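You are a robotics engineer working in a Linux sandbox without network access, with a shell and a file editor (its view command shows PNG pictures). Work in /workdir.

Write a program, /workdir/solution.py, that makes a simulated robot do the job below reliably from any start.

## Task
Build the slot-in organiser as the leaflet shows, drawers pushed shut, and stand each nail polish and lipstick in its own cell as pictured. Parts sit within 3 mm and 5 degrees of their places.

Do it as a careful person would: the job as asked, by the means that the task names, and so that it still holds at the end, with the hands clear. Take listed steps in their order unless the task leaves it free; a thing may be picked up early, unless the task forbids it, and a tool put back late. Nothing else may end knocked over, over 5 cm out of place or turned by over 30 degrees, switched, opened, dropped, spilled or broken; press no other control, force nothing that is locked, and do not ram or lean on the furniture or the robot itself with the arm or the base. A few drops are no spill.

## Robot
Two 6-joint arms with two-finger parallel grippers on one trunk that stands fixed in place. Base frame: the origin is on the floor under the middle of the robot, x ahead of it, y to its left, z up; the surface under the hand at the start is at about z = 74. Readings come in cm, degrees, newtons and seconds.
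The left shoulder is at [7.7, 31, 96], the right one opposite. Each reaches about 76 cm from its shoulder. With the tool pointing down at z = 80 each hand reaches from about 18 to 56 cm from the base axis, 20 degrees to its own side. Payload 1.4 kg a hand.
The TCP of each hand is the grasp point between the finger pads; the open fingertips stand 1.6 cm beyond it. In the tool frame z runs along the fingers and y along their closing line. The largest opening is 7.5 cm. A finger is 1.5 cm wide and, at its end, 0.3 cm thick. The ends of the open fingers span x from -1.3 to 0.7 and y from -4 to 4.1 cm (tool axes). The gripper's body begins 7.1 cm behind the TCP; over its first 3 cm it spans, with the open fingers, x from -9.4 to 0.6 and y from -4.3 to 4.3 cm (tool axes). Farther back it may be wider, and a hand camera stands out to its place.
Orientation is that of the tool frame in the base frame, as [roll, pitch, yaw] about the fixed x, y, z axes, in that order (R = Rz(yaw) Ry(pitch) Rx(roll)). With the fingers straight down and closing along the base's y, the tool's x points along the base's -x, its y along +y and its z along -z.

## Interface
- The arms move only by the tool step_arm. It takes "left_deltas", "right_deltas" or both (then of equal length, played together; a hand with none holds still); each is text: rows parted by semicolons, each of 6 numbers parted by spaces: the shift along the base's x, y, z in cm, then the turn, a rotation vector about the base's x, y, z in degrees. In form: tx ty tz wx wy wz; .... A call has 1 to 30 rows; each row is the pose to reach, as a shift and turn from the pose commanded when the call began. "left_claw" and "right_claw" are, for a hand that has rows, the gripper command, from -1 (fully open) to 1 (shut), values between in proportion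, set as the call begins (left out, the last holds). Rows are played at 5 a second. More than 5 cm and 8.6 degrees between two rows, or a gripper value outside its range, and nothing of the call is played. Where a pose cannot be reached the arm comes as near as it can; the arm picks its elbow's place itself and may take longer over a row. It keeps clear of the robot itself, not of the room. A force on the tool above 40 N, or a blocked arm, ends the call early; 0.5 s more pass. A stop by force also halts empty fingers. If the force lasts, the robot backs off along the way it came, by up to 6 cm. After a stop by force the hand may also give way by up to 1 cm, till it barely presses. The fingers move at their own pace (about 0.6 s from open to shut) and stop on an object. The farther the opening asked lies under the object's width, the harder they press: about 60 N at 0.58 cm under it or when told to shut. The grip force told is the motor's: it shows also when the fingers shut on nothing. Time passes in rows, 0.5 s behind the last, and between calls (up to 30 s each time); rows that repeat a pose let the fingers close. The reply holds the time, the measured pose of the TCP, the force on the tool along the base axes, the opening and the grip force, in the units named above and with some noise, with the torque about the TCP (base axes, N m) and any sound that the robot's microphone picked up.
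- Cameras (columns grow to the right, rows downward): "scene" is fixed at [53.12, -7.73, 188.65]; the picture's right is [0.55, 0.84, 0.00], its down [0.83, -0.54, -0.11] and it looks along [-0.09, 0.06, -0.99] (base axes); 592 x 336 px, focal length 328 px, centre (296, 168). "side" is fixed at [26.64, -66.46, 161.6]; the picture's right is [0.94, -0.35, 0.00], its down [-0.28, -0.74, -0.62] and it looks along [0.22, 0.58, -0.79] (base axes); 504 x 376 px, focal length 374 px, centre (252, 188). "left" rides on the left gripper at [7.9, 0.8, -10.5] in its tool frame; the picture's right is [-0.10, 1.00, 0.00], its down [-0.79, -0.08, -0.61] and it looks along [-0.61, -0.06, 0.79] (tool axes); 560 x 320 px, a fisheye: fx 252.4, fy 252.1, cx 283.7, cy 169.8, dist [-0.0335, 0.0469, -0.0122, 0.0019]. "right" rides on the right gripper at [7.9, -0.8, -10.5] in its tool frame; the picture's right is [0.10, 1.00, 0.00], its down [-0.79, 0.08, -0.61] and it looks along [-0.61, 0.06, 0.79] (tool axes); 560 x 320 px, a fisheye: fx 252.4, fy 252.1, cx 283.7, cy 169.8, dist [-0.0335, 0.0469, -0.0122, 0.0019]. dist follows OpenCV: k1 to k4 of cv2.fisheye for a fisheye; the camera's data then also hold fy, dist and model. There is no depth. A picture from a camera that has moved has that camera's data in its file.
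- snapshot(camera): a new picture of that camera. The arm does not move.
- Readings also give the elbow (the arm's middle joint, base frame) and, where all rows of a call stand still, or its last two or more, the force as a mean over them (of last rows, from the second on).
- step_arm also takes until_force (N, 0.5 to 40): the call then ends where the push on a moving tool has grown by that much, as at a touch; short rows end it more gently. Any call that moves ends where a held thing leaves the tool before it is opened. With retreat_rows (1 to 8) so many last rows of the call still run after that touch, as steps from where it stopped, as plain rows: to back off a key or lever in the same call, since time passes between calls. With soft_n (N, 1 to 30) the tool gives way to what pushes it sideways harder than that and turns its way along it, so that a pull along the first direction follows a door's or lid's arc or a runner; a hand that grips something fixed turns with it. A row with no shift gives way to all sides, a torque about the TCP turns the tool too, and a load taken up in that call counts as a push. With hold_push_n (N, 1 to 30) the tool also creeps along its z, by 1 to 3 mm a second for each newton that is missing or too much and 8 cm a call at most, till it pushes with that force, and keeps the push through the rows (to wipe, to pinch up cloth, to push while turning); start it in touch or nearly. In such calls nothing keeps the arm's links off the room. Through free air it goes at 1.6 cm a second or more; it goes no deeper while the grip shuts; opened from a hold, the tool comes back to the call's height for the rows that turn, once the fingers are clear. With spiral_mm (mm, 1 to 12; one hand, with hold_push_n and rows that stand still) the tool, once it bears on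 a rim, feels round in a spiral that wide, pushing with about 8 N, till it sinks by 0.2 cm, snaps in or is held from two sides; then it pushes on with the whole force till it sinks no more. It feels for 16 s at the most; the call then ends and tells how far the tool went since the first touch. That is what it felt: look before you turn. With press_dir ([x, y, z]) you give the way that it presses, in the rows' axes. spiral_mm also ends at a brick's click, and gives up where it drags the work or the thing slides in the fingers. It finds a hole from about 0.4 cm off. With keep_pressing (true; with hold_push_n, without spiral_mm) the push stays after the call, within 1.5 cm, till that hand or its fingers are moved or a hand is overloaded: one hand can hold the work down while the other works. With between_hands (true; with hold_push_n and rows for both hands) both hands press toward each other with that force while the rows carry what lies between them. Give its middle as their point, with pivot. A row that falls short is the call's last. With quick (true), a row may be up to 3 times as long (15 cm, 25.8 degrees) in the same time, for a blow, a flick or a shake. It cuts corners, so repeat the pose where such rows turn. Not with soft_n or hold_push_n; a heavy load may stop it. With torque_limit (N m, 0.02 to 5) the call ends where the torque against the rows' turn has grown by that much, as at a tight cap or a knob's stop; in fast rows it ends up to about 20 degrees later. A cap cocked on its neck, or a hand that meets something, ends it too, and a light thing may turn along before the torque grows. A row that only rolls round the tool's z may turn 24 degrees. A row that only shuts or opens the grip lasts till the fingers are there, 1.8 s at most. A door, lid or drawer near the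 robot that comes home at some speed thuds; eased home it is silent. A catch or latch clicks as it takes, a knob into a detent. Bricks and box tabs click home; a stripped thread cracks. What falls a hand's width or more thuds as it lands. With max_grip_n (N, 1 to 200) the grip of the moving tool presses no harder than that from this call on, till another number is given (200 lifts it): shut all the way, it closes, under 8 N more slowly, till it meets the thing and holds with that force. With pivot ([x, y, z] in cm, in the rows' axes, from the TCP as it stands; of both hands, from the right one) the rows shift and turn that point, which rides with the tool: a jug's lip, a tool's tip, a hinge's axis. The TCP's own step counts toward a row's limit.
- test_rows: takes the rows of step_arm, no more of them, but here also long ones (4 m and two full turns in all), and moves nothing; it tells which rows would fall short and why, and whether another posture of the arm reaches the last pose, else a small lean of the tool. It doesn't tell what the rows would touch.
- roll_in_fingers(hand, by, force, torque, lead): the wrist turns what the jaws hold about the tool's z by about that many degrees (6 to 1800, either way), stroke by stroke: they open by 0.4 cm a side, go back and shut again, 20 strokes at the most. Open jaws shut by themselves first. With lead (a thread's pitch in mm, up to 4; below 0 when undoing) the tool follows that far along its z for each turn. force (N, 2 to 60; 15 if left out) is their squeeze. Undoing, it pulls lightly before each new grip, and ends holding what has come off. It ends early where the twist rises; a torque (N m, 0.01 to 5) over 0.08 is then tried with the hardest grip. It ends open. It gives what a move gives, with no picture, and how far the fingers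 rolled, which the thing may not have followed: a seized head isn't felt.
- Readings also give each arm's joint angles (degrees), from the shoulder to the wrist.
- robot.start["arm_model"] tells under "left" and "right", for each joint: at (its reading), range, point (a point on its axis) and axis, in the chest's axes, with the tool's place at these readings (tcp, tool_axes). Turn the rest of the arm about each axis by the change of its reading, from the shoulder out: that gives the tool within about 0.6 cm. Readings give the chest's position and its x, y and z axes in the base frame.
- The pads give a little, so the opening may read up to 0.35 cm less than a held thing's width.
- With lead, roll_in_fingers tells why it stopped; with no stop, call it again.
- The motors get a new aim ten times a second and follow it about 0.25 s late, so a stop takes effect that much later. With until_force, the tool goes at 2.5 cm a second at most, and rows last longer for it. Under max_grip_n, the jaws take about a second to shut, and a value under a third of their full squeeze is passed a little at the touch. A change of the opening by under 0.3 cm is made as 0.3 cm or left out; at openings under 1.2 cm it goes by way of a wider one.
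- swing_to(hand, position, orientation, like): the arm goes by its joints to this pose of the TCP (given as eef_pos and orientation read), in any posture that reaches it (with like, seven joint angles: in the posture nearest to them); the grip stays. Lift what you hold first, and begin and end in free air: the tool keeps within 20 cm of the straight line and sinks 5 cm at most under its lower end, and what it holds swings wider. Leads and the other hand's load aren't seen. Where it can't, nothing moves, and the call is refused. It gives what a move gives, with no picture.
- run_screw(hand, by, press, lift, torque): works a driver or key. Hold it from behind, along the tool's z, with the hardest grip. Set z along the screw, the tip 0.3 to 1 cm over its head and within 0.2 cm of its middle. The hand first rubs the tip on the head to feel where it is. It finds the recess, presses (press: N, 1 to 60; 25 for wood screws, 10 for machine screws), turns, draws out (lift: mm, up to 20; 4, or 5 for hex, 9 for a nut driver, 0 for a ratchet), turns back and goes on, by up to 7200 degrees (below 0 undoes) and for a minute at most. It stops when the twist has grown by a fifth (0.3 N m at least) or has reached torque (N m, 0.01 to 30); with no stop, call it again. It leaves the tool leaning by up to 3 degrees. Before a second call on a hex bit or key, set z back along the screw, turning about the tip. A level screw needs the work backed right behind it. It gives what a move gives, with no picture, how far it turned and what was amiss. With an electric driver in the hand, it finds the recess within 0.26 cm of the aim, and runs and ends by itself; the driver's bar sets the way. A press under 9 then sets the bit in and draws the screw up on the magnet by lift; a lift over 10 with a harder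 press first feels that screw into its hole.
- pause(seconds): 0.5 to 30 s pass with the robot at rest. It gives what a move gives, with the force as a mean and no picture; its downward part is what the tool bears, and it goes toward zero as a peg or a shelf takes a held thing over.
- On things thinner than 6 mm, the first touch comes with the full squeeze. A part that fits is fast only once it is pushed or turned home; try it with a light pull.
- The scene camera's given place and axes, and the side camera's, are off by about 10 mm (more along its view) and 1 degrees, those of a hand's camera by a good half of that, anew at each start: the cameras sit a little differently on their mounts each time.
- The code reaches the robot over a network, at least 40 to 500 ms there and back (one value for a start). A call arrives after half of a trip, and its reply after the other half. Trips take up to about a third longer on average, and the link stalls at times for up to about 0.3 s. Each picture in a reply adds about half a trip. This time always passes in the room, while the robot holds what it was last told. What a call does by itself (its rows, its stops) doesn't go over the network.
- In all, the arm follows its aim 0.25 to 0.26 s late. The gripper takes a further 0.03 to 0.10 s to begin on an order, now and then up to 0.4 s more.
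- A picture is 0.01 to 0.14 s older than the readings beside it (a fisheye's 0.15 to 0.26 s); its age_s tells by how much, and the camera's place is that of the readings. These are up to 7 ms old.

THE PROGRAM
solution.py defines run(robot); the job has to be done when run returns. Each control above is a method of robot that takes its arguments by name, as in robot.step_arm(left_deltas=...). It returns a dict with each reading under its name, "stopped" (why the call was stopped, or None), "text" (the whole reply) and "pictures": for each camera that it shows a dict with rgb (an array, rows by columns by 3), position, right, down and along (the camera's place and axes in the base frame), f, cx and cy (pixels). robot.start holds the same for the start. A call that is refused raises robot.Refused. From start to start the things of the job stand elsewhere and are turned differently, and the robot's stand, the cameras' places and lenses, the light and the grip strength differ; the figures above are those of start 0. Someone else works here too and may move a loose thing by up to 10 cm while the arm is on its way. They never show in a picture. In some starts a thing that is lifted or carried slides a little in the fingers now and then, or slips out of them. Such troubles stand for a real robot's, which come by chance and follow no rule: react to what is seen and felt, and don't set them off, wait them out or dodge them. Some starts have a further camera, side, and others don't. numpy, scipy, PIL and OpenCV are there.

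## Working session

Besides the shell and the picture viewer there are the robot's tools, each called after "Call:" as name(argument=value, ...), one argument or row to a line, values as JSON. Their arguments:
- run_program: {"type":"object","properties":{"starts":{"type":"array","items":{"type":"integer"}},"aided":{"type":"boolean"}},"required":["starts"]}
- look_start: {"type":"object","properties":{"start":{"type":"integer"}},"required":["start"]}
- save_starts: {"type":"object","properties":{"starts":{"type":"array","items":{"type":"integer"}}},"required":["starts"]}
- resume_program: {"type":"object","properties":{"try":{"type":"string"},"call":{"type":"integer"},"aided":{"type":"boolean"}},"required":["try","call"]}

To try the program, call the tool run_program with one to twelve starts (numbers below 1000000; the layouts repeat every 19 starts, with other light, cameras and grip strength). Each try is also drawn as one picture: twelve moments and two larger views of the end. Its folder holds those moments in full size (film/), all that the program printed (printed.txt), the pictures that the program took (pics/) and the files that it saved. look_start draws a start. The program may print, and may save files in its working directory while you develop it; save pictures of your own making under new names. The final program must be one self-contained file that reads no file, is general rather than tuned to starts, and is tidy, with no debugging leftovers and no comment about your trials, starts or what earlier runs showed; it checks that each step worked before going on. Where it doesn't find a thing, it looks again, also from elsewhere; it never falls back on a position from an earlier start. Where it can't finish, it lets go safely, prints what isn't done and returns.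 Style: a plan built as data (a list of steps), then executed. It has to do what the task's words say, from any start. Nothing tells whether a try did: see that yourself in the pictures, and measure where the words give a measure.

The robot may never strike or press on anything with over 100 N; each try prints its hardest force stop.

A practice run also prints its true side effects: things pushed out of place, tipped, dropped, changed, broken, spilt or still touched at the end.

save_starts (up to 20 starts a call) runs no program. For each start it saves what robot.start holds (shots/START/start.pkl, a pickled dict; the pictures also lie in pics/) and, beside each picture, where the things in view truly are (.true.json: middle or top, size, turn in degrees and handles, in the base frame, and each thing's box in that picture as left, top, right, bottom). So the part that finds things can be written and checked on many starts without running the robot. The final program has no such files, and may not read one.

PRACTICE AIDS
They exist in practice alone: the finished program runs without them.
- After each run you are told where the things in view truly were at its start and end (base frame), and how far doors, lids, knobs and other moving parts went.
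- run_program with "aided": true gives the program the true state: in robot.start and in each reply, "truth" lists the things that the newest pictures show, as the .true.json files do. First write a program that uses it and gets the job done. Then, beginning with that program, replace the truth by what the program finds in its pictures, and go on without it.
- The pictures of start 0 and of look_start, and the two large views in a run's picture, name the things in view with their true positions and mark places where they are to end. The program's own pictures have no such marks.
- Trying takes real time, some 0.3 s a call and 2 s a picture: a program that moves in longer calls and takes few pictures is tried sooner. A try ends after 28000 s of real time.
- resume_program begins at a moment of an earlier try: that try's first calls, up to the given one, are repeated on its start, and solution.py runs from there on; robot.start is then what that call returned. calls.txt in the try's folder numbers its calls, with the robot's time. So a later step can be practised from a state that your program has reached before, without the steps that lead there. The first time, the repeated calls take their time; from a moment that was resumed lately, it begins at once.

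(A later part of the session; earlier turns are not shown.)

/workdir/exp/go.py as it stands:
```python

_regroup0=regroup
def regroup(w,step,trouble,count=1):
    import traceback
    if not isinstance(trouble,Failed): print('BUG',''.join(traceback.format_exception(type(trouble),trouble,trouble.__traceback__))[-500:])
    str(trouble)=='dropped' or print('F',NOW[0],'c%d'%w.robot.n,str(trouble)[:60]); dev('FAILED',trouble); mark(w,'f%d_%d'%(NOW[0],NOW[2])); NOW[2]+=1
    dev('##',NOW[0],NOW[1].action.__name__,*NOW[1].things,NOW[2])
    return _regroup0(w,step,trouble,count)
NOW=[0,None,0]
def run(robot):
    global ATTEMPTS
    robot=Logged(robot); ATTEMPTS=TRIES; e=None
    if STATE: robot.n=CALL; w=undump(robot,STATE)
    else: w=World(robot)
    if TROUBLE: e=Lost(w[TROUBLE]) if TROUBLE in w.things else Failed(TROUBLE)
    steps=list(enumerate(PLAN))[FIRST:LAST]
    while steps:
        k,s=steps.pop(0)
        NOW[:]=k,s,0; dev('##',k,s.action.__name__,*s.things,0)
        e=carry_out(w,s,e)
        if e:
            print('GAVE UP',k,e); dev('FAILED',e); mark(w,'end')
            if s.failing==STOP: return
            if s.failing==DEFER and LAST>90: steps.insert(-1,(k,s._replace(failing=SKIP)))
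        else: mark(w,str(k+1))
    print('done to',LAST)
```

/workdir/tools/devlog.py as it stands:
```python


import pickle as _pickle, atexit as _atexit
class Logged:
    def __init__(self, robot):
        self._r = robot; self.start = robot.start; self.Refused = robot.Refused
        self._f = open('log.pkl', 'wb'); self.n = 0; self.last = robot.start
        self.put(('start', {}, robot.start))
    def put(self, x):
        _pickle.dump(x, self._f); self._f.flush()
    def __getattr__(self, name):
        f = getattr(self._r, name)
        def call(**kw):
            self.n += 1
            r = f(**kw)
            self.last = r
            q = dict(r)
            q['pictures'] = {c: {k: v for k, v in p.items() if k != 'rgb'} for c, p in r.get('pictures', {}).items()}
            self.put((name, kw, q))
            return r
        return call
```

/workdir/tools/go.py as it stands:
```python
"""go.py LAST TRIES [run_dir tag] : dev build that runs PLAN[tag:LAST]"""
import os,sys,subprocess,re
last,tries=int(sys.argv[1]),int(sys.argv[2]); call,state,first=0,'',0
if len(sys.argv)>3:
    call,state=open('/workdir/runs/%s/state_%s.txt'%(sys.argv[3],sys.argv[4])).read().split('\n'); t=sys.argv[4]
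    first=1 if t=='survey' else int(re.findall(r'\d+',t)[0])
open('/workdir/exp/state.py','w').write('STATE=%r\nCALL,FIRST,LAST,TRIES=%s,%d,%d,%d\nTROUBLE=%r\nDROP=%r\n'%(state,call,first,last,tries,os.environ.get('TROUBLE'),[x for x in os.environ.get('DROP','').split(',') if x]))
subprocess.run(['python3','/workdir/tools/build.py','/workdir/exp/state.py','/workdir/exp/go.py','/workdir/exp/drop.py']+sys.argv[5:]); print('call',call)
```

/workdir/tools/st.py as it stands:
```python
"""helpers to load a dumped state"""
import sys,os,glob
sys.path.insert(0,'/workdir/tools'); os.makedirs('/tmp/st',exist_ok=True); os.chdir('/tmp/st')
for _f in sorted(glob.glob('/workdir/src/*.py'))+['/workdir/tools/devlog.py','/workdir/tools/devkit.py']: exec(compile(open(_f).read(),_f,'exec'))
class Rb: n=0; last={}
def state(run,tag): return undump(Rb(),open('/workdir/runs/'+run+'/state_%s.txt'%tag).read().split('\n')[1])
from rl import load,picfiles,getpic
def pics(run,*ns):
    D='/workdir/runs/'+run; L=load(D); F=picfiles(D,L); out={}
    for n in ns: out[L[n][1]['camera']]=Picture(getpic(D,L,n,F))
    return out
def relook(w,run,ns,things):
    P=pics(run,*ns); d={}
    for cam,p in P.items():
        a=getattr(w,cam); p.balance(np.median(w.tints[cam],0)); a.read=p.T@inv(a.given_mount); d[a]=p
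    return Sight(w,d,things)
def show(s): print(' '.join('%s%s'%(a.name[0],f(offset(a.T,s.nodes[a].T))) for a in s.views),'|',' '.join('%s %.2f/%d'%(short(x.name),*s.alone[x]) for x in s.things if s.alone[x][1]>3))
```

```bash
cd /workdir && cat src/90_plan* src/88_recover* src/85_steps*
```

```text
# ----------------------------------------------------------------------------------------------
# The plan
# ----------------------------------------------------------------------------------------------

# What follows if a step fails: the end, as later ones build on it; the next step; or another go before the last step.
STOP, SKIP, DEFER = range(3)
Step = collections.namedtuple("Step", "words action things failing", defaults=[(), STOP])
PLAN = [Step("find the parts", survey),
        Step("choose where to build", choose_site),
        Step("set the base there", set_base, ["base"]),
        Step("draw the rack near", draw_near, ["rack"]),
        *[Step(f"slot in the {name}", fit_in, [name]) for name in ("back panel", "left side", "right side", "deck")],
        Step("make way for the drawers", make_way, ["rack"], SKIP),
        *[Step(words.format(name), action, [name]) for name in DRAWERS
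          for words, action in (("slide in the {}", fit_in), ("push the {} shut", push_shut))],
        *[Step(f"slot in the {place} divider", fit_in, [place + " divider"]) for place in ("long", "left", "right", "middle")],
        Step("put the rack back", put_back, ["rack"], DEFER),
        *[Step(f"stand the {name} in its cell", fit_in, [name], DEFER) for name in POLISHES + LIPSTICKS],
        Step("take the hands clear", stand_back)]
ATTEMPTS = 9


def carry_out(world, step, trouble):
    """Does one step; after a trouble it takes stock and tries again. Gives the last trouble if it does not work out."""
    count = 0
    while count < ATTEMPTS:
        try:
            if trouble:
                regroup(world, step, trouble, count)
            step.action(world, *map(world.things.get, step.things))
            return None
        except Exception as error:
            trouble = error
            count += 4 if isinstance(error, Missing) else 1
    return trouble


def run(robot):
    world, steps, trouble, undone = World(robot), list(PLAN), None, []
    while steps:
        step = steps.pop(0)
        trouble = carry_out(world, step, trouble)
        if trouble and step.failing == DEFER:
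            steps.insert(-1, step._replace(failing=SKIP))
        elif trouble:
            print(f"Could not {step.words}: {trouble}.")
            undone.append(step)
            if step.failing == STOP:
                give_up(world)
                undone, steps = undone + steps, []
    print("Not done: " + "; ".join(step.words for step in undone) + "." if undone else "The organiser is built and filled.")


# ----------------------------------------------------------------------------------------------
# Getting over troubles
# ----------------------------------------------------------------------------------------------


def let_fall(world, arm):
    """Notes where a part that has slipped out of a hand may have landed. Tells whether that is its place."""
    thing, arm.holds = arm.holds, None
    parent, at = PLACES[thing.name]
    turned = min(thing.ways.turns, key=lambda T: apart(seat_of(world, thing) @ T, thing.T)[1])
    miss = offset(seat_of(world, thing) @ turned, thing.T)
    if np.linalg.norm(miss[:2]) < 1 and miss[2] < 4.5 and np.linalg.norm(miss[3:]) < 10:
        thing.unchecked = at @ turned
        thing.put(world[parent], thing.unchecked, LET_GO)
        return True
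    thing.upset = True
    thing.put(None, flat(*thing.centre[:2], world.floor(thing.centre), yaw_of(thing.T)), FALLEN)
    return False


def seek(world, thing, loose):
    """Finds a thing anew that is not where it was taken to be; one that may be loose, when lost again, in any pose."""
    thing.missed, thing.losses = thing.missed if thing.losses else [], thing.losses + 1
    if loose and thing.losses > 1 and not thing.held and thing.at is not None:
        thing.upset, thing.unchecked = True, None
        thing.put(None, thing.T, FALLEN)
    if thing.on is world["rack"]:
        thing.put(thing.on, shift(*RAILS[thing.name][1:], TRAY_FLOOR), LEANING)
    while isinstance(thing.on, Thing):
        thing = thing.on
    if thing.held:
        thing.spread = 1.5 * IN_HAND
    else:
        thing.upset |= isinstance(thing.shape, Round)
        locate(world, thing)


def regroup(world, step, trouble, count):
    """Frees the hands after a step has failed so many times, and brings what is known of the room up to date."""
    for arm in filter(slipped, world.arms):
        thing = arm.holds
        if not let_fall(world, arm):
            world.lost.append(thing)
    if isinstance(trouble, Lost) and trouble.thing not in world.lost:
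        world.lost.append(trouble.thing)
    for arm in sorted(world.arms, key=lambda each: -world.gaps(each.laden(each.T)).min()):
        crowded = between_arms(world, arm, [arm.T])[0] < ARMS_APART
        if arm.adrift:
            if not arm.holds:
                world.grip(arm, min(OPEN, arm.opening + 1.2))
            if not crowded:
                world.back_off(arm)
        if not isinstance(trouble, Lost) and not resting(arm):
            world.look([arm], [arm.holds] * bool(arm.holds) + world.near(arm.T[:3, 3])).adopt()
        if not arm.holds and (crowded or count > 2):
            rest(world, arm)
    for arm in world.arms:
        if arm.adrift:
            world.back_off(arm)
        if arm.holds and arm.holds.name not in step.things:
            park(world, arm.holds)
    while world.lost:
        thing = world.lost[-1]
        try:
            seek(world, thing, step.action is fit_in and thing.name in step.things)
        except Missing:
            if thing.name in step.things or not isinstance(thing.shape, Round):
                raise
            thing.at = None
        world.lost.pop()


def give_up(world):
    """Sets down what the hands hold, puts the rack back and takes the hands clear, as far as each can be done."""
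    chores = [(park, arm.holds) for arm in world.arms if arm.holds]
    chores += [(put_back, world["rack"])] * (world.site is not None) + [(rest, arm) for arm in world.arms]
    for chore, subject in chores:
        try:
            chore(world, subject)
        except Exception as trouble:
            print(f"Also not done: {trouble}.")


# ----------------------------------------------------------------------------------------------
# The steps of the job
# ----------------------------------------------------------------------------------------------

# Room for the organiser, and in front of it for the drawers to go in.
WORK_ROOM = np.array([(x, y, 2, 3.0) for x in np.linspace(-10, 10, 7) for y in np.linspace(-15, 5, 7)])
RUN_IN = np.array([(x, y, 3, 1.5) for x in np.linspace(-7, 7, 8) for y in np.linspace(-14.3, -7, 5)])

# Ways to set the shut fingertips before a drawer's knob, and their costs.
AT_KNOB, KNOB_COSTS = map(np.array, zip(*[
    (grasp(shift(0, -5.2, 2.0), yaw, lean, -slant if yaw else slant), (lean / 18) ** 2 + (max(0, 22 - slant) / 5) ** 2)
    for yaw, lean, slant in itertools.product((0, 180), range(-30, 31, 10), (10, 16, 22, 28, 34))]))

# How far the lower corners of a part may be seen from their places, along x and y and upward, and a bottle from its own.
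LEEWAY = {**{shape: (0.35, 0.4, 0.3) for shape in (BACK, SIDE, DECK, LONG, SHORT)}, DRAWER: (0.6, 1, 0.6)}
OFF_CENTRE = 0.23


def carrying(world, racks, sites, course_of, margin):
    """The cost of carrying the remaining parts to their places, for each place of the rack and of the organiser."""
    costs = np.zeros((len(racks), len(sites)))
    for name in ["deck", *RAILS, *DRAWERS]:
        thing, by_arm = world[name], []
        if thing.rides_on(world["base"]):
            continue
        starts = racks @ thing.at if thing.on is world["rack"] else thing.T[None]
        for arm in world.arms:
            take = taking(arm, thing.ways, starts, margin).min((1, 3)) + thing.ways.costs
            give = giving(arm, thing.ways, sites @ place_on_base(name), course_of(thing.shape), margin).min(1)
            by_arm.append(((np.minimum(take, 10) if name in DRAWERS or thing.upset else take)[:, None] + give).min(-1))
        costs += np.minimum(*by_arm) / 2
        if name in DRAWERS:
            tips = (sites @ place_on_base(name) @ shift(y=-4.7))[:, None] @ AT_KNOB
            costs += np.min([strain(arm, tips, margin=margin) + KNOB_COSTS for arm in world.arms], (0, 2)) / 2
    return costs


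def free_sites(world, racks):
    """Places for the organiser beside the trays, with their costs; a base without a free groove stays where it is."""
    base = world["base"]
    if world["right side"].on is base:
        return base.T[None], np.zeros(1)
    sites = np.array([base.T] + [flat(x, y, TABLE, yaw) for x in np.arange(33, 52, 1.5) for y in range(-28, 13, 2)
                                 for yaw in range(-135, -44, 15)])
    rim = np.array([(x, y, 0.5, 0.1) for x in np.linspace(-10.7, 10.7, 7) for y in np.linspace(-5.8, 5.8, 4)])
    points = np.array([moved(T, rim) for T in sites])
    blocks = [(T, RACK.hull) for T in racks[[1, -1]]] + [(other.T, other.shape.hull) for other in world.trays() + world.fixtures]
    gap = np.min([gaps_to_boxes(points.reshape(-1, 4), T, hull[None]).reshape(len(sites), -1).min(1) for T, hull in blocks], 0)
    free = (gap > 1.5) & (world.on_table(points).min(1) > 1.5) & (sites[:, 0, 1] > 0.6)
    costs = 4 / gap[free] + [0.7 * len(in_the_way(world, moved(T, WORK_ROOM))) for T in sites[free]]
    return sites[free], costs + sum(3 * ramp(np.linalg.norm(sites[free] - T, axis=(1, 2)), 7, 0) for T in world.shunned)


def choose_site(world):
    """Decides where the organiser is to stand and how far the rack is to be drawn near, so that every part can be
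    carried straight to its place."""
    rack = world["rack"]
    racks = np.array([rack.T] + [world.rack_home @ shift(y=-pull) for pull in np.arange(0, 18, 1.5)])
    racks = racks[world.on_table(racks[:, :3, 3]) > 6]
    pulls = np.array([apart(rack.T, T)[0] for T in racks])
    sites, costs = free_sites(world, racks)
    costs = costs + np.where(pulls > 0.1, 2 + 0.2 * pulls, 0)[:, None]
    for margin in (AMPLE, (AMPLE + SPARE) / 2, SPARE)[min(2, len(world.shunned) // 2):]:
        best = np.argsort((costs + carrying(world, racks, sites, stations, margin)).min(0))[:40]
        total = costs[:, best] + carrying(world, racks, sites[best], courses, margin)
        if np.isfinite(total).any():
            near, site = np.unravel_index(np.argmin(total), total.shape)
            world.site, world.rack_near = sites[best[site]], racks[near]
            swept = [moved(T, rack.balls) for T in racks[:max(near, 1) + 1]]
            world.kept_free = np.vstack([moved(world.site, WORK_ROOM)] + swept)
            return
    raise Failed("there is no place for the organiser that the hands can reach")


def slide(world, thing, goal, pull, within, vias=(None,)):
    """Drags a thing over the table till it is within so many cm and degrees of a goal."""
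    fixed = [thing] + world.small() + [other for other in world.known() if other.on is thing]
    fixed += world.fixtures * (thing.shape is RACK)
    for _ in range(5):
        if (np.array(apart(thing.T, goal)) < within).all():
            return
        paths = [glide_path(thing.T, goal, via, long_way) for via in vias for long_way in (False, True)[:len(vias)]]
        rooms = [world.room(shift(z=0.2) @ path, thing.balls + (0, 0, 0.5, 0), fixed) for path in paths]
        rough = [(drags(world, thing, path, False)[0] + 0.1 * len(path) + 0.7 * len(in_the_way(
            world, np.vstack([moved(T, thing.balls) for T in path]))), k)
                 for k, (path, room) in enumerate(zip(paths, rooms)) if room.min() > min(0.6, room[0] - 0.2, room[-1] - 0.2)]
        plans = (drags(world, thing, paths[k], True) for _, k in sorted(rough)[:6])
        plan = next((plan for cost, plan in plans if np.isfinite(cost)), None)
        if not plan:
            raise NoWay(f"the {thing.name} cannot be dragged to its place")
        drag(world, thing, *plan[0], pull)
    raise Failed(f"the {thing.name} does not follow the hand")


def set_base(world, base):
    """Drags the base to the site, and clears the room round it. If there is no way to, another site is chosen."""
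    x, y = world.site[:2, 3]
    vias = [None, base.T[:2, 3]] + [(x + dx, y + dy) for dx in (0, 3, 7) for dy in (-5, 0, 5)]
    try:
        slide(world, base, world.site, 2.0, (1.3, 5), vias)
        world.site = base.T
        clear(world, moved(base.T, WORK_ROOM))
    except NoWay:
        world.shunned.append(world.site)
        choose_site(world)
        raise


def draw_near(world, rack):
    slide(world, rack, world.rack_near, 5.5, (1.3, 6))


def make_way(world, rack):
    """Pushes the rack back as far as it takes to get its dividers out of the drawers' way."""
    balls, parts = moved(world["base"].T, RUN_IN), [thing for thing in world.known() if thing.on is rack]
    places = [blend(rack.T, world.rack_home, share) for share in np.linspace(0, 1, 11)]
    gaps = [min(gaps_to_boxes(balls, T @ part.at, part.shape.hull[None]).min() for part in parts) for T in places]
    if gaps[0] < 1.5:
        slide(world, rack, places[np.argmax(np.minimum(gaps, 3.0))], 5.5, (1.3, 6))


def put_back(world, rack):
    far = apart(rack.T, world.rack_home)[0]
    if far > 3:
        slide(world, rack, blend(world.rack_home, rack.T, 1.5 / far), 5.5, (1.5, 10))


def rearrange(world):
    choose_site(world)
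    set_base(world, world["base"])
    draw_near(world, world["rack"])


def take(world, thing):
    """Takes a thing, if it can in a grasp that also serves at its place, or else moves what hinders that. A base that has
    left its site is brought back first, while that can be done."""
    if thing.shape in (BACK, SIDE) and apart(world["base"].T, world.site)[0] > 3:
        return rearrange(world)
    carry = functools.partial(choose, world, thing, seat_of(world, thing), courses(thing.shape))
    hold = carry() or thing not in world.small() and carry(margin=BARELY)
    if hold:
        return pick(world, thing, hold)
    if awkward(world, thing):
        return take_up(world, thing)
    hold = carry(but=world.small())
    if hold:
        there = moved(seat_of(world, thing) @ hold.give @ hold.ways.held[hold.index], hand_balls(hold.ways.opening))
        clear(world, np.vstack([hand_at(thing.T, hold), there]), but=[thing])
    elif thing in world.small():
        park(world, thing)
    else:
        rearrange(world)


def stroke_choices(world, thing):
    """The lists of strokes, with the turn of a held part, that the arm can play; those with the most room first."""
    ways, seat, choices = thing.ways, seat_of(world, thing), []
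    for strokes, turned in itertools.product(variants(thing.shape), ways.turns if ways is GRASPS[thing.shape] else ()):
        poses = np.array([seat @ stroke.at @ turned @ inv(thing.at) for stroke in strokes])
        cost = crowding(world, 3 * strain(thing.on, poses, margin=BARELY), poses, ways.width + 1.2, [thing]).max()
        lever = np.linalg.norm(apply(turned, thing.pivot[:3, 3])[:2] - np.array(strokes[2].spot)[:2])
        choices.append((cost + 0.05 * lever, strokes, turned))
    choices = sorted((choice for choice in choices if np.isfinite(choice[0])), key=lambda choice: choice[0])
    return [choice[1:] for choice in choices if np.allclose(choice[2], choices[0][2])]


def dangling(thing):
    """Whether a held part has slid so far that only its very edge is between the fingers."""
    top = (corners(thing.shape.hull) @ thing.pivot[:3, 2]).max()
    return isinstance(thing.shape, Solid) and top - apply(inv(thing.at), TIP * UP) @ thing.pivot[:3, 2] < 0.5


def fetch(world, thing):
    """Gets a thing into a grasp that serves at its place. Gives the strokes and the turn to try there."""
    for _ in range(9):
        choices = thing.held and not dangling(thing) and stroke_choices(world, thing)
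        if choices:
            thing.attempts += 1
            strokes, turned = choices[(thing.attempts - 1) % len(choices)]
            stubborn = thing.attempts > 4 and isinstance(thing.shape, Solid)
            return list(map(livelier, strokes)) if stubborn else strokes, turned
        if not thing.held:
            take(world, thing)
        elif thing.name in RAILS or thing.ways is not GRASPS[thing.shape]:
            hand_over(world, thing)
        else:
            park(world, thing)
    raise Failed(f"the {thing.name} cannot be carried to its place")


def work_in(world, arm, seat, turned, stroke):
    """Plays one stroke."""
    thing, shake, push = arm.holds, np.array(stroke.shake, float), np.array(stroke.push, float)
    to_tool = turned @ inv(thing.at)
    start = inv(seat) @ arm.true(arm.aim) @ inv(to_tool)
    rows = np.arange(1, stroke.rows + 1)
    lead = stroke.rows if not shake.any() else max(4, stroke.rows // 2)
    swings = shake * np.sin(2 * math.pi * rows[:, None] / (11, 9, 5, 5, 6, 12)) * ramp(stroke.rows - rows, 0, 2)[:, None]
    poses = [blend(start, stroke.at, min(1, row / lead)) @ about(stroke.spot, swing[3:]) @ pose(swing[:3])
             for row, swing in zip(rows, swings)]
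    nudges = min(0.8, 0.5 * np.linalg.norm(push)) * unit(np.diff(swings[:, :3], axis=0, prepend=0).round(3))
    world.play(arm, [arm.reading(seat @ T @ to_tool) for T in poses], seat[:3, :3] @ push,
               apply(inv(to_tool), stroke.spot), rest=1, nudges=nudges @ seat[:3, :3].T)
    spot = apply(inv(seat) @ thing.T @ inv(turned), stroke.spot)
    lag, leeway = apply(stroke.at, stroke.spot) - spot, 1.0 + np.linalg.norm(arm.sent[:3, 3] - arm.aim[:3, 3] - arm.trim)
    if spot[2] > stroke.under or np.linalg.norm(lag) > leeway or (lag * np.sign(push)).max() > 0.9:
        raise Failed(f"the {thing.name} did not slip in")


def broadside(world, thing):
    """The direction from which a flat part shows best in its place."""
    return seat_of(world, thing)[:3, 1] if thing.name in RAILS else None


def watch(world, arm, thing, spare):
    """Brings the other hand's camera to bear on the held part and its place, if there is room for it."""
    other, across = world.other(arm), broadside(world, thing)
    points = np.vstack([top_points(thing), apply(seat_of(world, thing), corners(thing.shape.hull)[1::2] + 0.1 * UP)])
    height = (30, 40, 40, 55)[thing.attempts % 4]
    try:
        return [arm, look_from(world, [other], points, height=height, across=across, spare=spare)]
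    except NoWay:
        return [arm]


def misfit(thing, T):
    """How far a part is from a pose, in units of its leeway. A bottle gets more of it with each attempt."""
    if isinstance(thing.shape, Round):
        x, y, z = apply(inv(T), thing.centre) - thing.middle
        return max(math.hypot(x, y) / (OFF_CENTRE + 0.07 * max(0, thing.attempts - 2)), z / 0.6)
    feet = corners(thing.shape.hull)[::2]
    miss = apply(inv(T) @ thing.T, feet) - feet
    return (np.c_[np.abs(miss[:, :2]), miss[:, 2]] / LEEWAY[thing.shape]).max()


def confirm(world, eyes, thing):
    """Makes sure that a part which was let go sits in its place; looks again from elsewhere before it tells
    otherwise."""
    base, parent, at, trouble = world["base"], thing.on, thing.unchecked, Lost(thing)
    for height in [None] * bool(eyes) + [55, 35]:
        if height:
            eyes = [look_from(world, world.arms, top_points(thing), height=height, across=broadside(world, thing))]
        base.spread = np.maximum(base.spread, STANDING)
        thing.spread = STANDING if isinstance(thing.shape, Round) else LET_GO
        if world.look(eyes, company(world, thing, parent)).adopt().sure(thing, 10):
            trouble = Failed(f"the {thing.name} does not sit in its place") if misfit(thing, parent.T @ at) > 1 else None
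            if not trouble:
                break
    thing.unchecked = None
    if trouble:
        raise trouble
    thing.put(parent, thing.at if isinstance(thing.shape, Round) else at, SEATED)


def line_up(world, eyes, thing, at):
    """Brings a held part to a pose over its place, by sight."""
    for _ in range(3):
        if dangling(thing):
            raise Failed(f"the {thing.name} has slid in the fingers")
        world.glide(thing.on, [seat_of(world, thing) @ at @ inv(thing.at)], 0.6, 2)
        behold(world, eyes, thing, world[PLACES[thing.name][0]])
        miss = offset(seat_of(world, thing) @ at, thing.T)
        if np.linalg.norm(miss[:3] * (1, 1, 0.6)) < 0.25 and np.linalg.norm(miss[3:]) < 1.5:
            break


def centre_bottle(world, eyes, thing, turned, strokes):
    """Looks at a held bottle that stands on the floor of its cell, and sets it down anew till it is in the middle."""
    arm, bias = thing.on, np.zeros(3)
    for count in range(5):
        for stroke in strokes if count else ():
            work_in(world, arm, seat_of(world, thing) @ pose(bias), turned, stroke)
        world.relax(arm)
        felt = offset(seat_of(world, thing), thing.T)[:3]
        thing.at, thing.spread = inv(arm.T) @ shift(z=-felt[2]) @ thing.T, ON_FLOOR
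        if not world.look(eyes, company(world, thing, world["deck"])).adopt().sure(world["deck"]):
            raise Lost(world["deck"])
        if np.linalg.norm(apply(inv(seat_of(world, thing)), thing.centre)[:2]) < 0.11 + 0.025 * count:
            return
        bias -= 0.7 * felt * (1, 1, 0)


def resting_at(thing, parent, at):
    """The pose on another part at which a part will rest that is let go near a pose on it."""
    now = inv(parent.T) @ thing.T
    return levelled(now, at, np.zeros(3)) if isinstance(thing.shape, Round) else now


def fit_in(world, thing):
    """Fetches a part, works it into its place and lets go of it there."""
    parent, base = world[PLACES[thing.name][0]], world["base"]
    if thing.unchecked is not None:
        return confirm(world, [], thing)
    if thing.at is None:
        locate(world, thing)
    strokes, turned = fetch(world, thing)
    arm = thing.on
    first, last = (seat_of(world, thing) @ strokes[k].at @ turned @ inv(thing.at) for k in (0, -1))
    make_room(world, arm, [first, last])
    approach(world, arm, shift(z=0.4 + way_out(thing)[2] + 3 * (thing.attempts > 1)) @ first)
    eyes, at = watch(world, arm, thing, [first, last, drawn_back(last)]), PLACES[thing.name][1] @ strokes[-1].at @ turned
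    base.spread = np.maximum(base.spread, STANDING)
    behold(world, eyes, thing, parent)
    line_up(world, eyes, thing, strokes[0].at @ turned)
    try:
        for stroke in strokes[1:]:
            work_in(world, arm, seat_of(world, thing), turned, stroke)
        base.spread = np.maximum(base.spread, STANDING)
        if isinstance(thing.shape, Round):
            centre_bottle(world, eyes, thing, turned, strokes[1:])
        elif not world.look(eyes, company(world, thing, parent)).adopt().sure(parent):
            raise Lost(parent)
        if misfit(thing, parent.T @ at) > 1:
            raise Failed(f"the {thing.name} did not go home")
    except Failed:
        if not slipped(arm):
            thing.spread = IN_HAND
            world.relax(arm)
            withdraw(world, arm)
        raise
    left_at = resting_at(thing, parent, at)
    if arm.push.any():
        world.relax(arm, kept=0.25)
    thing.unchecked = at
    let_go(world, arm, parent, left_at, LET_GO)
    confirm(world, eyes, thing)


def stand_back(world):
    for arm in world.arms:
        rest(world, arm)


def way_to_push(world, drawer):
    """The hand that pushes a drawer shut, and its pose in the drawer's axes."""
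    poses = np.array([drawer.T @ shift(y=-1.5), seat_of(world, drawer)])[:, None] @ AT_KNOB
    for margin in (SPARE, BARELY):
        costs = np.array([crowding(world, strain(arm, poses, 3, margin), poses, 0.0, [drawer]).max(0) + KNOB_COSTS
                          + [np.dot(apart(arm.T, T), (0.03, 0.01)) for T in poses[0]] for arm in world.arms])
        if np.isfinite(costs).any():
            side, index = np.unravel_index(np.argmin(costs), costs.shape)
            return world.arms[side], AT_KNOB[index]
    raise Failed(f"the knob of the {drawer.name} is out of reach")


def push_shut(world, drawer):
    """Pushes a drawer home by its knob, with the tips of the shut fingers."""
    base, (arm, tips) = world["base"], way_to_push(world, drawer)
    make_room(world, arm, [drawer.T @ shift(y=-2.5) @ tips, seat_of(world, drawer) @ tips])
    approach(world, arm, drawer.T @ shift(0, -2.5, 4) @ tips)
    base.spread, drawer.spread = np.maximum(base.spread, STANDING), RUNNING
    behold(world, [arm], base)
    world.grip(arm, 0)
    for push in (0.5, 1.2, 2.0):
        world.glide(arm, [drawer.T @ shift(y=-1.2) @ tips])
        world.look([arm], company(world, base, drawer)).adopt()
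        seat = seat_of(world, drawer)
        world.move(arm, [seat @ shift(y=0.15) @ tips], 0.3, rest=4, push=push * seat[:3, 1], spot=TIP * UP)
        drawer.at, base.spread = PLACES[drawer.name][1], np.maximum(base.spread, STANDING)
        try:
            behold(world, [arm], base)
        finally:
            gap = max(0.0, -offset(seat_of(world, drawer), arm.T @ inv(tips))[1])
            world.move(arm, [seat @ shift(0, -2.5 - gap, 1) @ tips], 0.6)
        drawer.put(base, PLACES[drawer.name][1] @ shift(y=-gap), SEATED)
        if gap < 0.15:
            return rest(world, arm)
    raise Failed(f"the {drawer.name} does not shut")
```

```bash
cd /workdir && grep -n "\.force\b\|\.squeeze\b" src/*.py tools/dev*.py exp/go.py tools/mock.py tools/st.py | cut -c1-220; awk 'length>126{print FILENAME": "FNR": "length}' src/*.py; cat src/50_arm*
```

```text
src/50_arm.py:64:        self.squeeze = reply[self.name + "_gripper_force"]
src/50_arm.py:65:        self.force = np.array(reply[self.name + "_wrist_force"], float)
tools/devkit.py:49:        dev('    c%d t%.0f %s n%d at%s off%s F%s w%.2f/%.0f'%(self.robot.n,r['time_s'],a.name[0],len(rows),f(a.read[:3,3],1),f(np.r_[a.read[:3,3]-a.aim[:3,3],rotvec(a.read[:3,:3]@a.aim[:3,:3].T)]),f(a.
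src/65_find.py: 51: 133
src/65_find.py: 175: 127
src/65_find.py: 343: 130
src/65_find.py: 372: 129
src/75_survey.py: 121: 127
src/85_steps.py: 49: 129
src/85_steps.py: 50: 127
src/90_plan.py: 18: 127


# ----------------------------------------------------------------------------------------------
# The arms
# ----------------------------------------------------------------------------------------------

DOWN = turn(y=180)
LIMITS = np.array([[-148, 173], [-88, 118], [22, 175], [-88, 88], [2, 178], [-118, 118]], float)
UPPER_ARM, FOREARM, ELBOW_SET = 26.4, math.hypot(24.5, 6), math.degrees(math.atan2(6, 24.5))
WRIST = np.array([-4.4, 0, -16.63])
STIFFNESS = np.array([80, 80, 80, 10, 10, 10]) * RAD  # N m for a degree that a joint trails its command
FRICTION = np.array([0.12, 0.33, 0.12, 0.18, 0.2, 0.22])  # degrees that a joint trails as it moves
REST = np.array([-40.0, -15.0, 105.0, 80.0, 90.0, 0.0])


@functools.lru_cache
def hand_balls(opening):
    """Balls (x, y, z, radius) that fill the fingers, the gripper and its camera, in the tool's axes."""
    x0, x1, thick, z = np.array(FINGER)[::-1].T
    balls = []
    for at in (1.4, 0.9, 0.4, -0.3, -1.1, -2.1, -3.3, -4.7, -6.2):
        radius, low, high = np.interp(at, z, thick) / 2, np.interp(at, z, x0), np.interp(at, z, x1)
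        across = np.linspace(low + radius, high - radius, max(3, round((high - low) / (2.2 * radius + 0.3))))
        balls += [(x, side * (opening / 2 + radius), at, radius) for x in across for side in (-1, 1)]
    balls += [(x, y, -8.6, 1.7) for x in (-7.9, -5.6, -3.2, -0.9) for y in (-3.2, -1.1, 1.1, 3.2)]
    balls += [(-4.4, y, -12, 3.6) for y in (-1.5, 1.5)] + [(2, 0, -12.5, 2.4), (5, 0, -13, 2.4), (8.5, 0, -11.5, 2.9)]
    return np.array(balls + [(*WRIST, 4.6)])


BULK = np.array([(x, y, -8.6, 1.7) for x in (-7.9, -0.9) for y in (-3.2, 3.2)] + [(8.5, 0, -11.5, 2.9), (-4.4, 0, -12, 4.6)])


def trunk_gaps(points, radii):
    """The distance from balls to the plate that the arms stand on and, unless they are the links', to the shoulders."""
    ahead, aside, above = points[..., 0] - 16.0, np.abs(points[..., 1]) - 30.0, points[..., 2] - 88.5
    plate = np.hypot(np.maximum(ahead, 0), np.maximum(above, 0)) + np.minimum(np.maximum(ahead, above), 0)
    shoulder = np.sqrt((ahead + 8.5) ** 2 + aside**2 + (above - 7.5) ** 2) - 5.9
    return np.where(radii > 4, plate, np.minimum(plate, shoulder)) - radii


class Arm:
    """One arm: its kinematics, its readings, and how far the hand truly lies from them."""

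    def __init__(self, name, start):
        self.name, self.side = name, 1 if name == "right" else -1
        self.foot, self.wall = np.array([6.0, -30.0 * self.side, 96.0]), -100.0 * self.side
        self.take(start)
        self.aim, self.sent = self.read.copy(), self.read.copy()
        self.joints, self.drag = self.solve(self.read)[0], np.zeros(6)
        self.push, self.spot, self.trim = np.zeros(3), np.zeros(3), np.zeros(3)
        self.lens = Picture(start["pictures"][name])
        self.given_mount = inv(self.read) @ self.lens.T
        self.mount = self.given_mount.copy()
        self.looks, self.errors = np.zeros((0, 4, 4)), np.zeros((0, 6))
        self.doubt = np.diag([0.5, 0.5, 0.5, 2.2, 2.2, 2.2]) ** 2
        self.seen_at = self.read.copy()
        self.holds, self.adrift = None, False

    def take(self, reply):
        """Takes over the readings of a reply."""
        angles = reply[self.name + "_orientation"]
        self.read = pose(reply[self.name + "_eef_pos"], Rotation.from_euler("xyz", angles, degrees=True).as_matrix())
        self.opening = reply[self.name + "_grip_width"]
        self.squeeze = reply[self.name + "_gripper_force"]
        self.force = np.array(reply[self.name + "_wrist_force"], float)
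        self.angles = reply[self.name + "_joint angles"]

    def solve(self, T):
        """Joint angles for one pose or many, and the slack to the limits of reach (about cm; below 0 if beyond)."""
        R = T[..., :3, :3]
        W = T[..., :3, 3] + R @ WRIST - self.foot
        phi = np.arctan2(W[..., 1], W[..., 0])
        c, s = np.cos(phi), np.sin(phi)
        out, across = c[..., None] * R[..., 0, :] + s[..., None] * R[..., 1, :], c[..., None] * R[..., 1, :]
        across = across - s[..., None] * R[..., 0, :]
        pitch = np.arctan2(-out[..., 2], -R[..., 2, 2])
        swing, roll = np.arcsin(np.clip(across[..., 2], -1, 1)), np.arctan2(-across[..., 0], across[..., 1])
        r, z = np.hypot(W[..., 0], W[..., 1]) - 2 + 7.4 * np.sin(pitch), W[..., 2] + 7.4 * np.cos(pitch)
        a, b, far = UPPER_ARM, FOREARM, np.hypot(r, z)
        span = np.minimum(far, a + b - 0.15)
        shoulder = np.arctan2(r, z) - np.arccos(np.clip((a * a + span * span - b * b) / (2 * a * span), -1, 1))
        elbow = np.arccos(np.clip((span * span - a * a - b * b) / (2 * a * b), -1, 1)) + ELBOW_SET * RAD
        q = np.stack([self.side * phi, shoulder, elbow, pitch - shoulder - elbow + math.pi,
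                      math.pi / 2 - self.side * swing, -self.side * roll], -1) / RAD
        room = np.minimum(q - LIMITS[:, 0] + (0, 0, 90, 0, 0, 0), LIMITS[:, 1] - q).min(-1)
        return q, np.minimum(a + b - far, room / 5)

    def slack(self, true):
        """How far one true pose or many are from the limits of reach, from the trunk and from the wall. The limits hold
        for the readings as well."""
        T = self.reading(true)
        bulk = BULK[:, :3] @ np.swapaxes(T[..., :3, :3], -1, -2) + T[..., None, :3, 3]
        gaps = np.minimum(trunk_gaps(bulk, BULK[:, 3]) + 0.5, self.wall_gaps(bulk, BULK[:, 3]) - 1)
        return np.min([self.solve(true)[1], self.solve(T)[1], gaps.min(-1)], 0)

    def wall_gaps(self, points, radii):
        """The distance from balls to the wall at this arm's end of the table; the links need more room there."""
        return self.side * (points[..., 1] - self.wall) - radii - np.where(radii > 4, 5.5, 1)

    def links(self, q):
        """The tool's pose for joint angles, and the places of shoulder, elbow, forearm's end and wrist."""
        plane, pitch = rot((0, 0, self.side * q[0])), q[1] + q[2] + q[3] - 180
        parts = [(0, (2, 0, 0)), (q[1], (0, 0, UPPER_ARM)), (q[1] + q[2] - 90, (24.5, 0, 6)), (pitch, (0, 0, -7.4))]
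        points = self.foot + np.cumsum([plane @ rot((0, angle, 0)) @ part for angle, part in parts], 0)
        R = plane @ rot((0, pitch, 0)) @ rot((self.side * (90 - q[4]), 0, 0)) @ rot((0, 0, -self.side * q[5]))
        R = R @ DOWN[:3, :3]
        return pose(points[3] - R @ WRIST, R), points

    def jacobian(self, q):
        """The shift (cm) and turn (degrees) of the tool for a degree of each joint, in the room's axes."""
        T, points = self.links(q)
        plane = rot((0, 0, self.side * q[0]))
        swing = plane @ rot((0, q[1] + q[2] + q[3] - 180, 0))[:, 0]
        axes = np.array([self.side * UP, *[plane[:, 1]] * 3, -self.side * swing, self.side * T[:3, 2]])
        levers = T[:3, 3] - np.array([self.foot, *points, points[3]])
        return np.vstack([np.cross(axes, levers).T * RAD, axes.T])

    def command(self, read, push, spot):
        """The pose to ask for so that the soft joints get to a reading against their friction, bear what the hand
        holds and push with a force (room axes) at a spot (tool axes)."""
        q = np.clip(self.solve(read)[0], *LIMITS.T)
        self.drag, self.joints = np.clip(self.drag + (q - self.joints) / 0.15, -1, 1), q
        forces = [(push, spot)]
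        if self.holds:
            forces.append((self.holds.weight * UP, apply(self.holds.at, self.holds.middle)))
        J = self.jacobian(q)
        torque = sum(force @ J[:3] / RAD + np.cross(read[:3, :3] @ at, force) @ J[3:] for force, at in forces) / 100
        trimmed = self.solve(pose(self.trim) @ read)[0]
        return self.links(np.clip(trimmed + FRICTION * self.drag + torque / STIFFNESS, *LIMITS.T))[0]

    def balls(self, T, opening):
        """Balls round the hand and the links of the arm, in the room."""
        shoulder, elbow, end, _ = self.links(self.solve(T)[0])[1]
        links = np.vstack([np.linspace(shoulder, elbow, 5)[2:], np.linspace(elbow, end, 6)[1:]])
        return np.vstack([moved(T, hand_balls(round(opening, 1))), np.c_[links, np.full(len(links), 4.6)]])

    def laden(self, T):
        """Balls round the arm as it is now and what it holds, at another pose."""
        load = [moved(T @ self.holds.at, self.holds.balls)] if self.holds else []
        return np.vstack([self.balls(T, self.opening)] + load)

    def plane(self, T):
        """The turn of the plane that the arm works in at a pose."""
        W = apply(T, WRIST) - self.foot
        return rot((0, 0, math.atan2(W[1], W[0]) / RAD))

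    def error(self, read):
        """The error to expect at one reading or amid many, in the axes of the arm's plane: near the last look the
        one seen there, else a mean in which recent looks from like poses count most."""
        if not len(self.looks):
            return np.zeros(6)
        unlike = (((self.looks - read.reshape(-1, 4, 4).mean(0))[:, :3] / (1.4, 1.4, 1.4, 15)) ** 2).sum((1, 2))
        weights = 1 / (0.3 + unlike + np.arange(len(unlike))[::-1] / 60) ** 2
        return self.errors[-1] + ramp(unlike[-1], 0.3, 1.5) * (weights @ self.errors / weights.sum() - self.errors[-1])

    def true(self, read):
        """The true pose for a reading."""
        plane, error = self.plane(read), self.error(read)
        return pose(read[:3, 3] + plane @ error[:3], rot(plane @ error[3:]) @ read[:3, :3])

    def reading(self, true):
        """The readings at which the hand has one true pose or many."""
        read = np.array(true)
        for _ in range(3 if read.ndim == 2 else 1):
            W, error = read[..., :3, 3] + read[..., :3, :3] @ WRIST - self.foot, self.error(read)
            phi = np.arctan2(W[..., 1], W[..., 0])
            c, s, zero = np.cos(phi), np.sin(phi), 0 * phi
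            plane = np.stack([c, -s, zero, s, c, zero, zero, zero, zero + 1], -1).reshape(np.shape(phi) + (3, 3))
            read[..., :3, 3] = true[..., :3, 3] - plane @ error[:3]
            read[..., :3, :3] = plane @ rot(-error[3:]) @ np.swapaxes(plane, -1, -2) @ true[..., :3, :3]
        return read

    @property
    def T(self):
        return self.true(self.read)

    def spread(self, wider=1.0):
        """The covariance of the true pose, in the tool's axes; it grows with the way since the last look."""
        far, angle = np.array(apart(self.seen_at, self.read)) + 8 * (wider - 1)
        shifted, turned = min(0.5, 0.06 + 0.015 * far + 0.005 * angle), min(1.6, 0.2 + 0.025 * far + 0.012 * angle)
        grown = self.doubt + np.diag([shifted] * 3 + [turned] * 3) ** 2 * wider**2
        return rotated(grown, self.read[:3, :3].T @ self.plane(self.read))

    def learn(self, true, covariance):
        """Takes over a true pose that was seen."""
        back = self.plane(self.read).T
        error = np.r_[back @ (true[:3, 3] - self.read[:3, 3]), back @ rotvec(true[:3, :3] @ self.read[:3, :3].T)]
        self.looks, self.errors = np.vstack([self.looks, self.read[None]]), np.vstack([self.errors, error])
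        self.doubt, self.seen_at = rotated(covariance, back @ self.read[:3, :3]), self.read.copy()

    def outward(self, T, lean):
        """A pose leant about its TCP so that the fingers point away from the arm's foot."""
        way = unit((T[:3, 3] - self.foot) * (1, 1, 0))
        return about(T[:3, 3], lean * np.cross(way, UP)) @ T

    def within_reach(self, T):
        """A true pose, leant outward as little as it takes to reach it."""
        leant = np.array([self.outward(T, lean) for lean in range(0, 42, 2)])
        return leant[np.argmax(np.minimum(self.slack(leant), 1.2))]


def paced(start, poses, pace, turning):
    """One pose for each row along a list of poses: at most `pace` cm and `turning` degrees from row to row."""
    poses = [start] + list(poses)
    costs = [max(far / pace, angle / turning, 1e-6) for far, angle in map(apart, poses, poses[1:])]
    marks = np.r_[0, np.cumsum(costs)]
    count = max(1, math.ceil(marks[-1] - 1e-3))
    if count > 3:
        speeds = np.r_[0.3, 0.7, np.ones(count - 2), 0.7, 0.3]
    else:
        speeds = np.ones(count)
    rows = []
    for mark in np.cumsum(speeds) / speeds.sum() * marks[-1]:
        k = min(np.searchsorted(marks, mark), len(costs))
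        rows.append(blend(poses[k - 1], poses[k], min(1.0, (mark - marks[k - 1]) / costs[k - 1])))
    return rows
```

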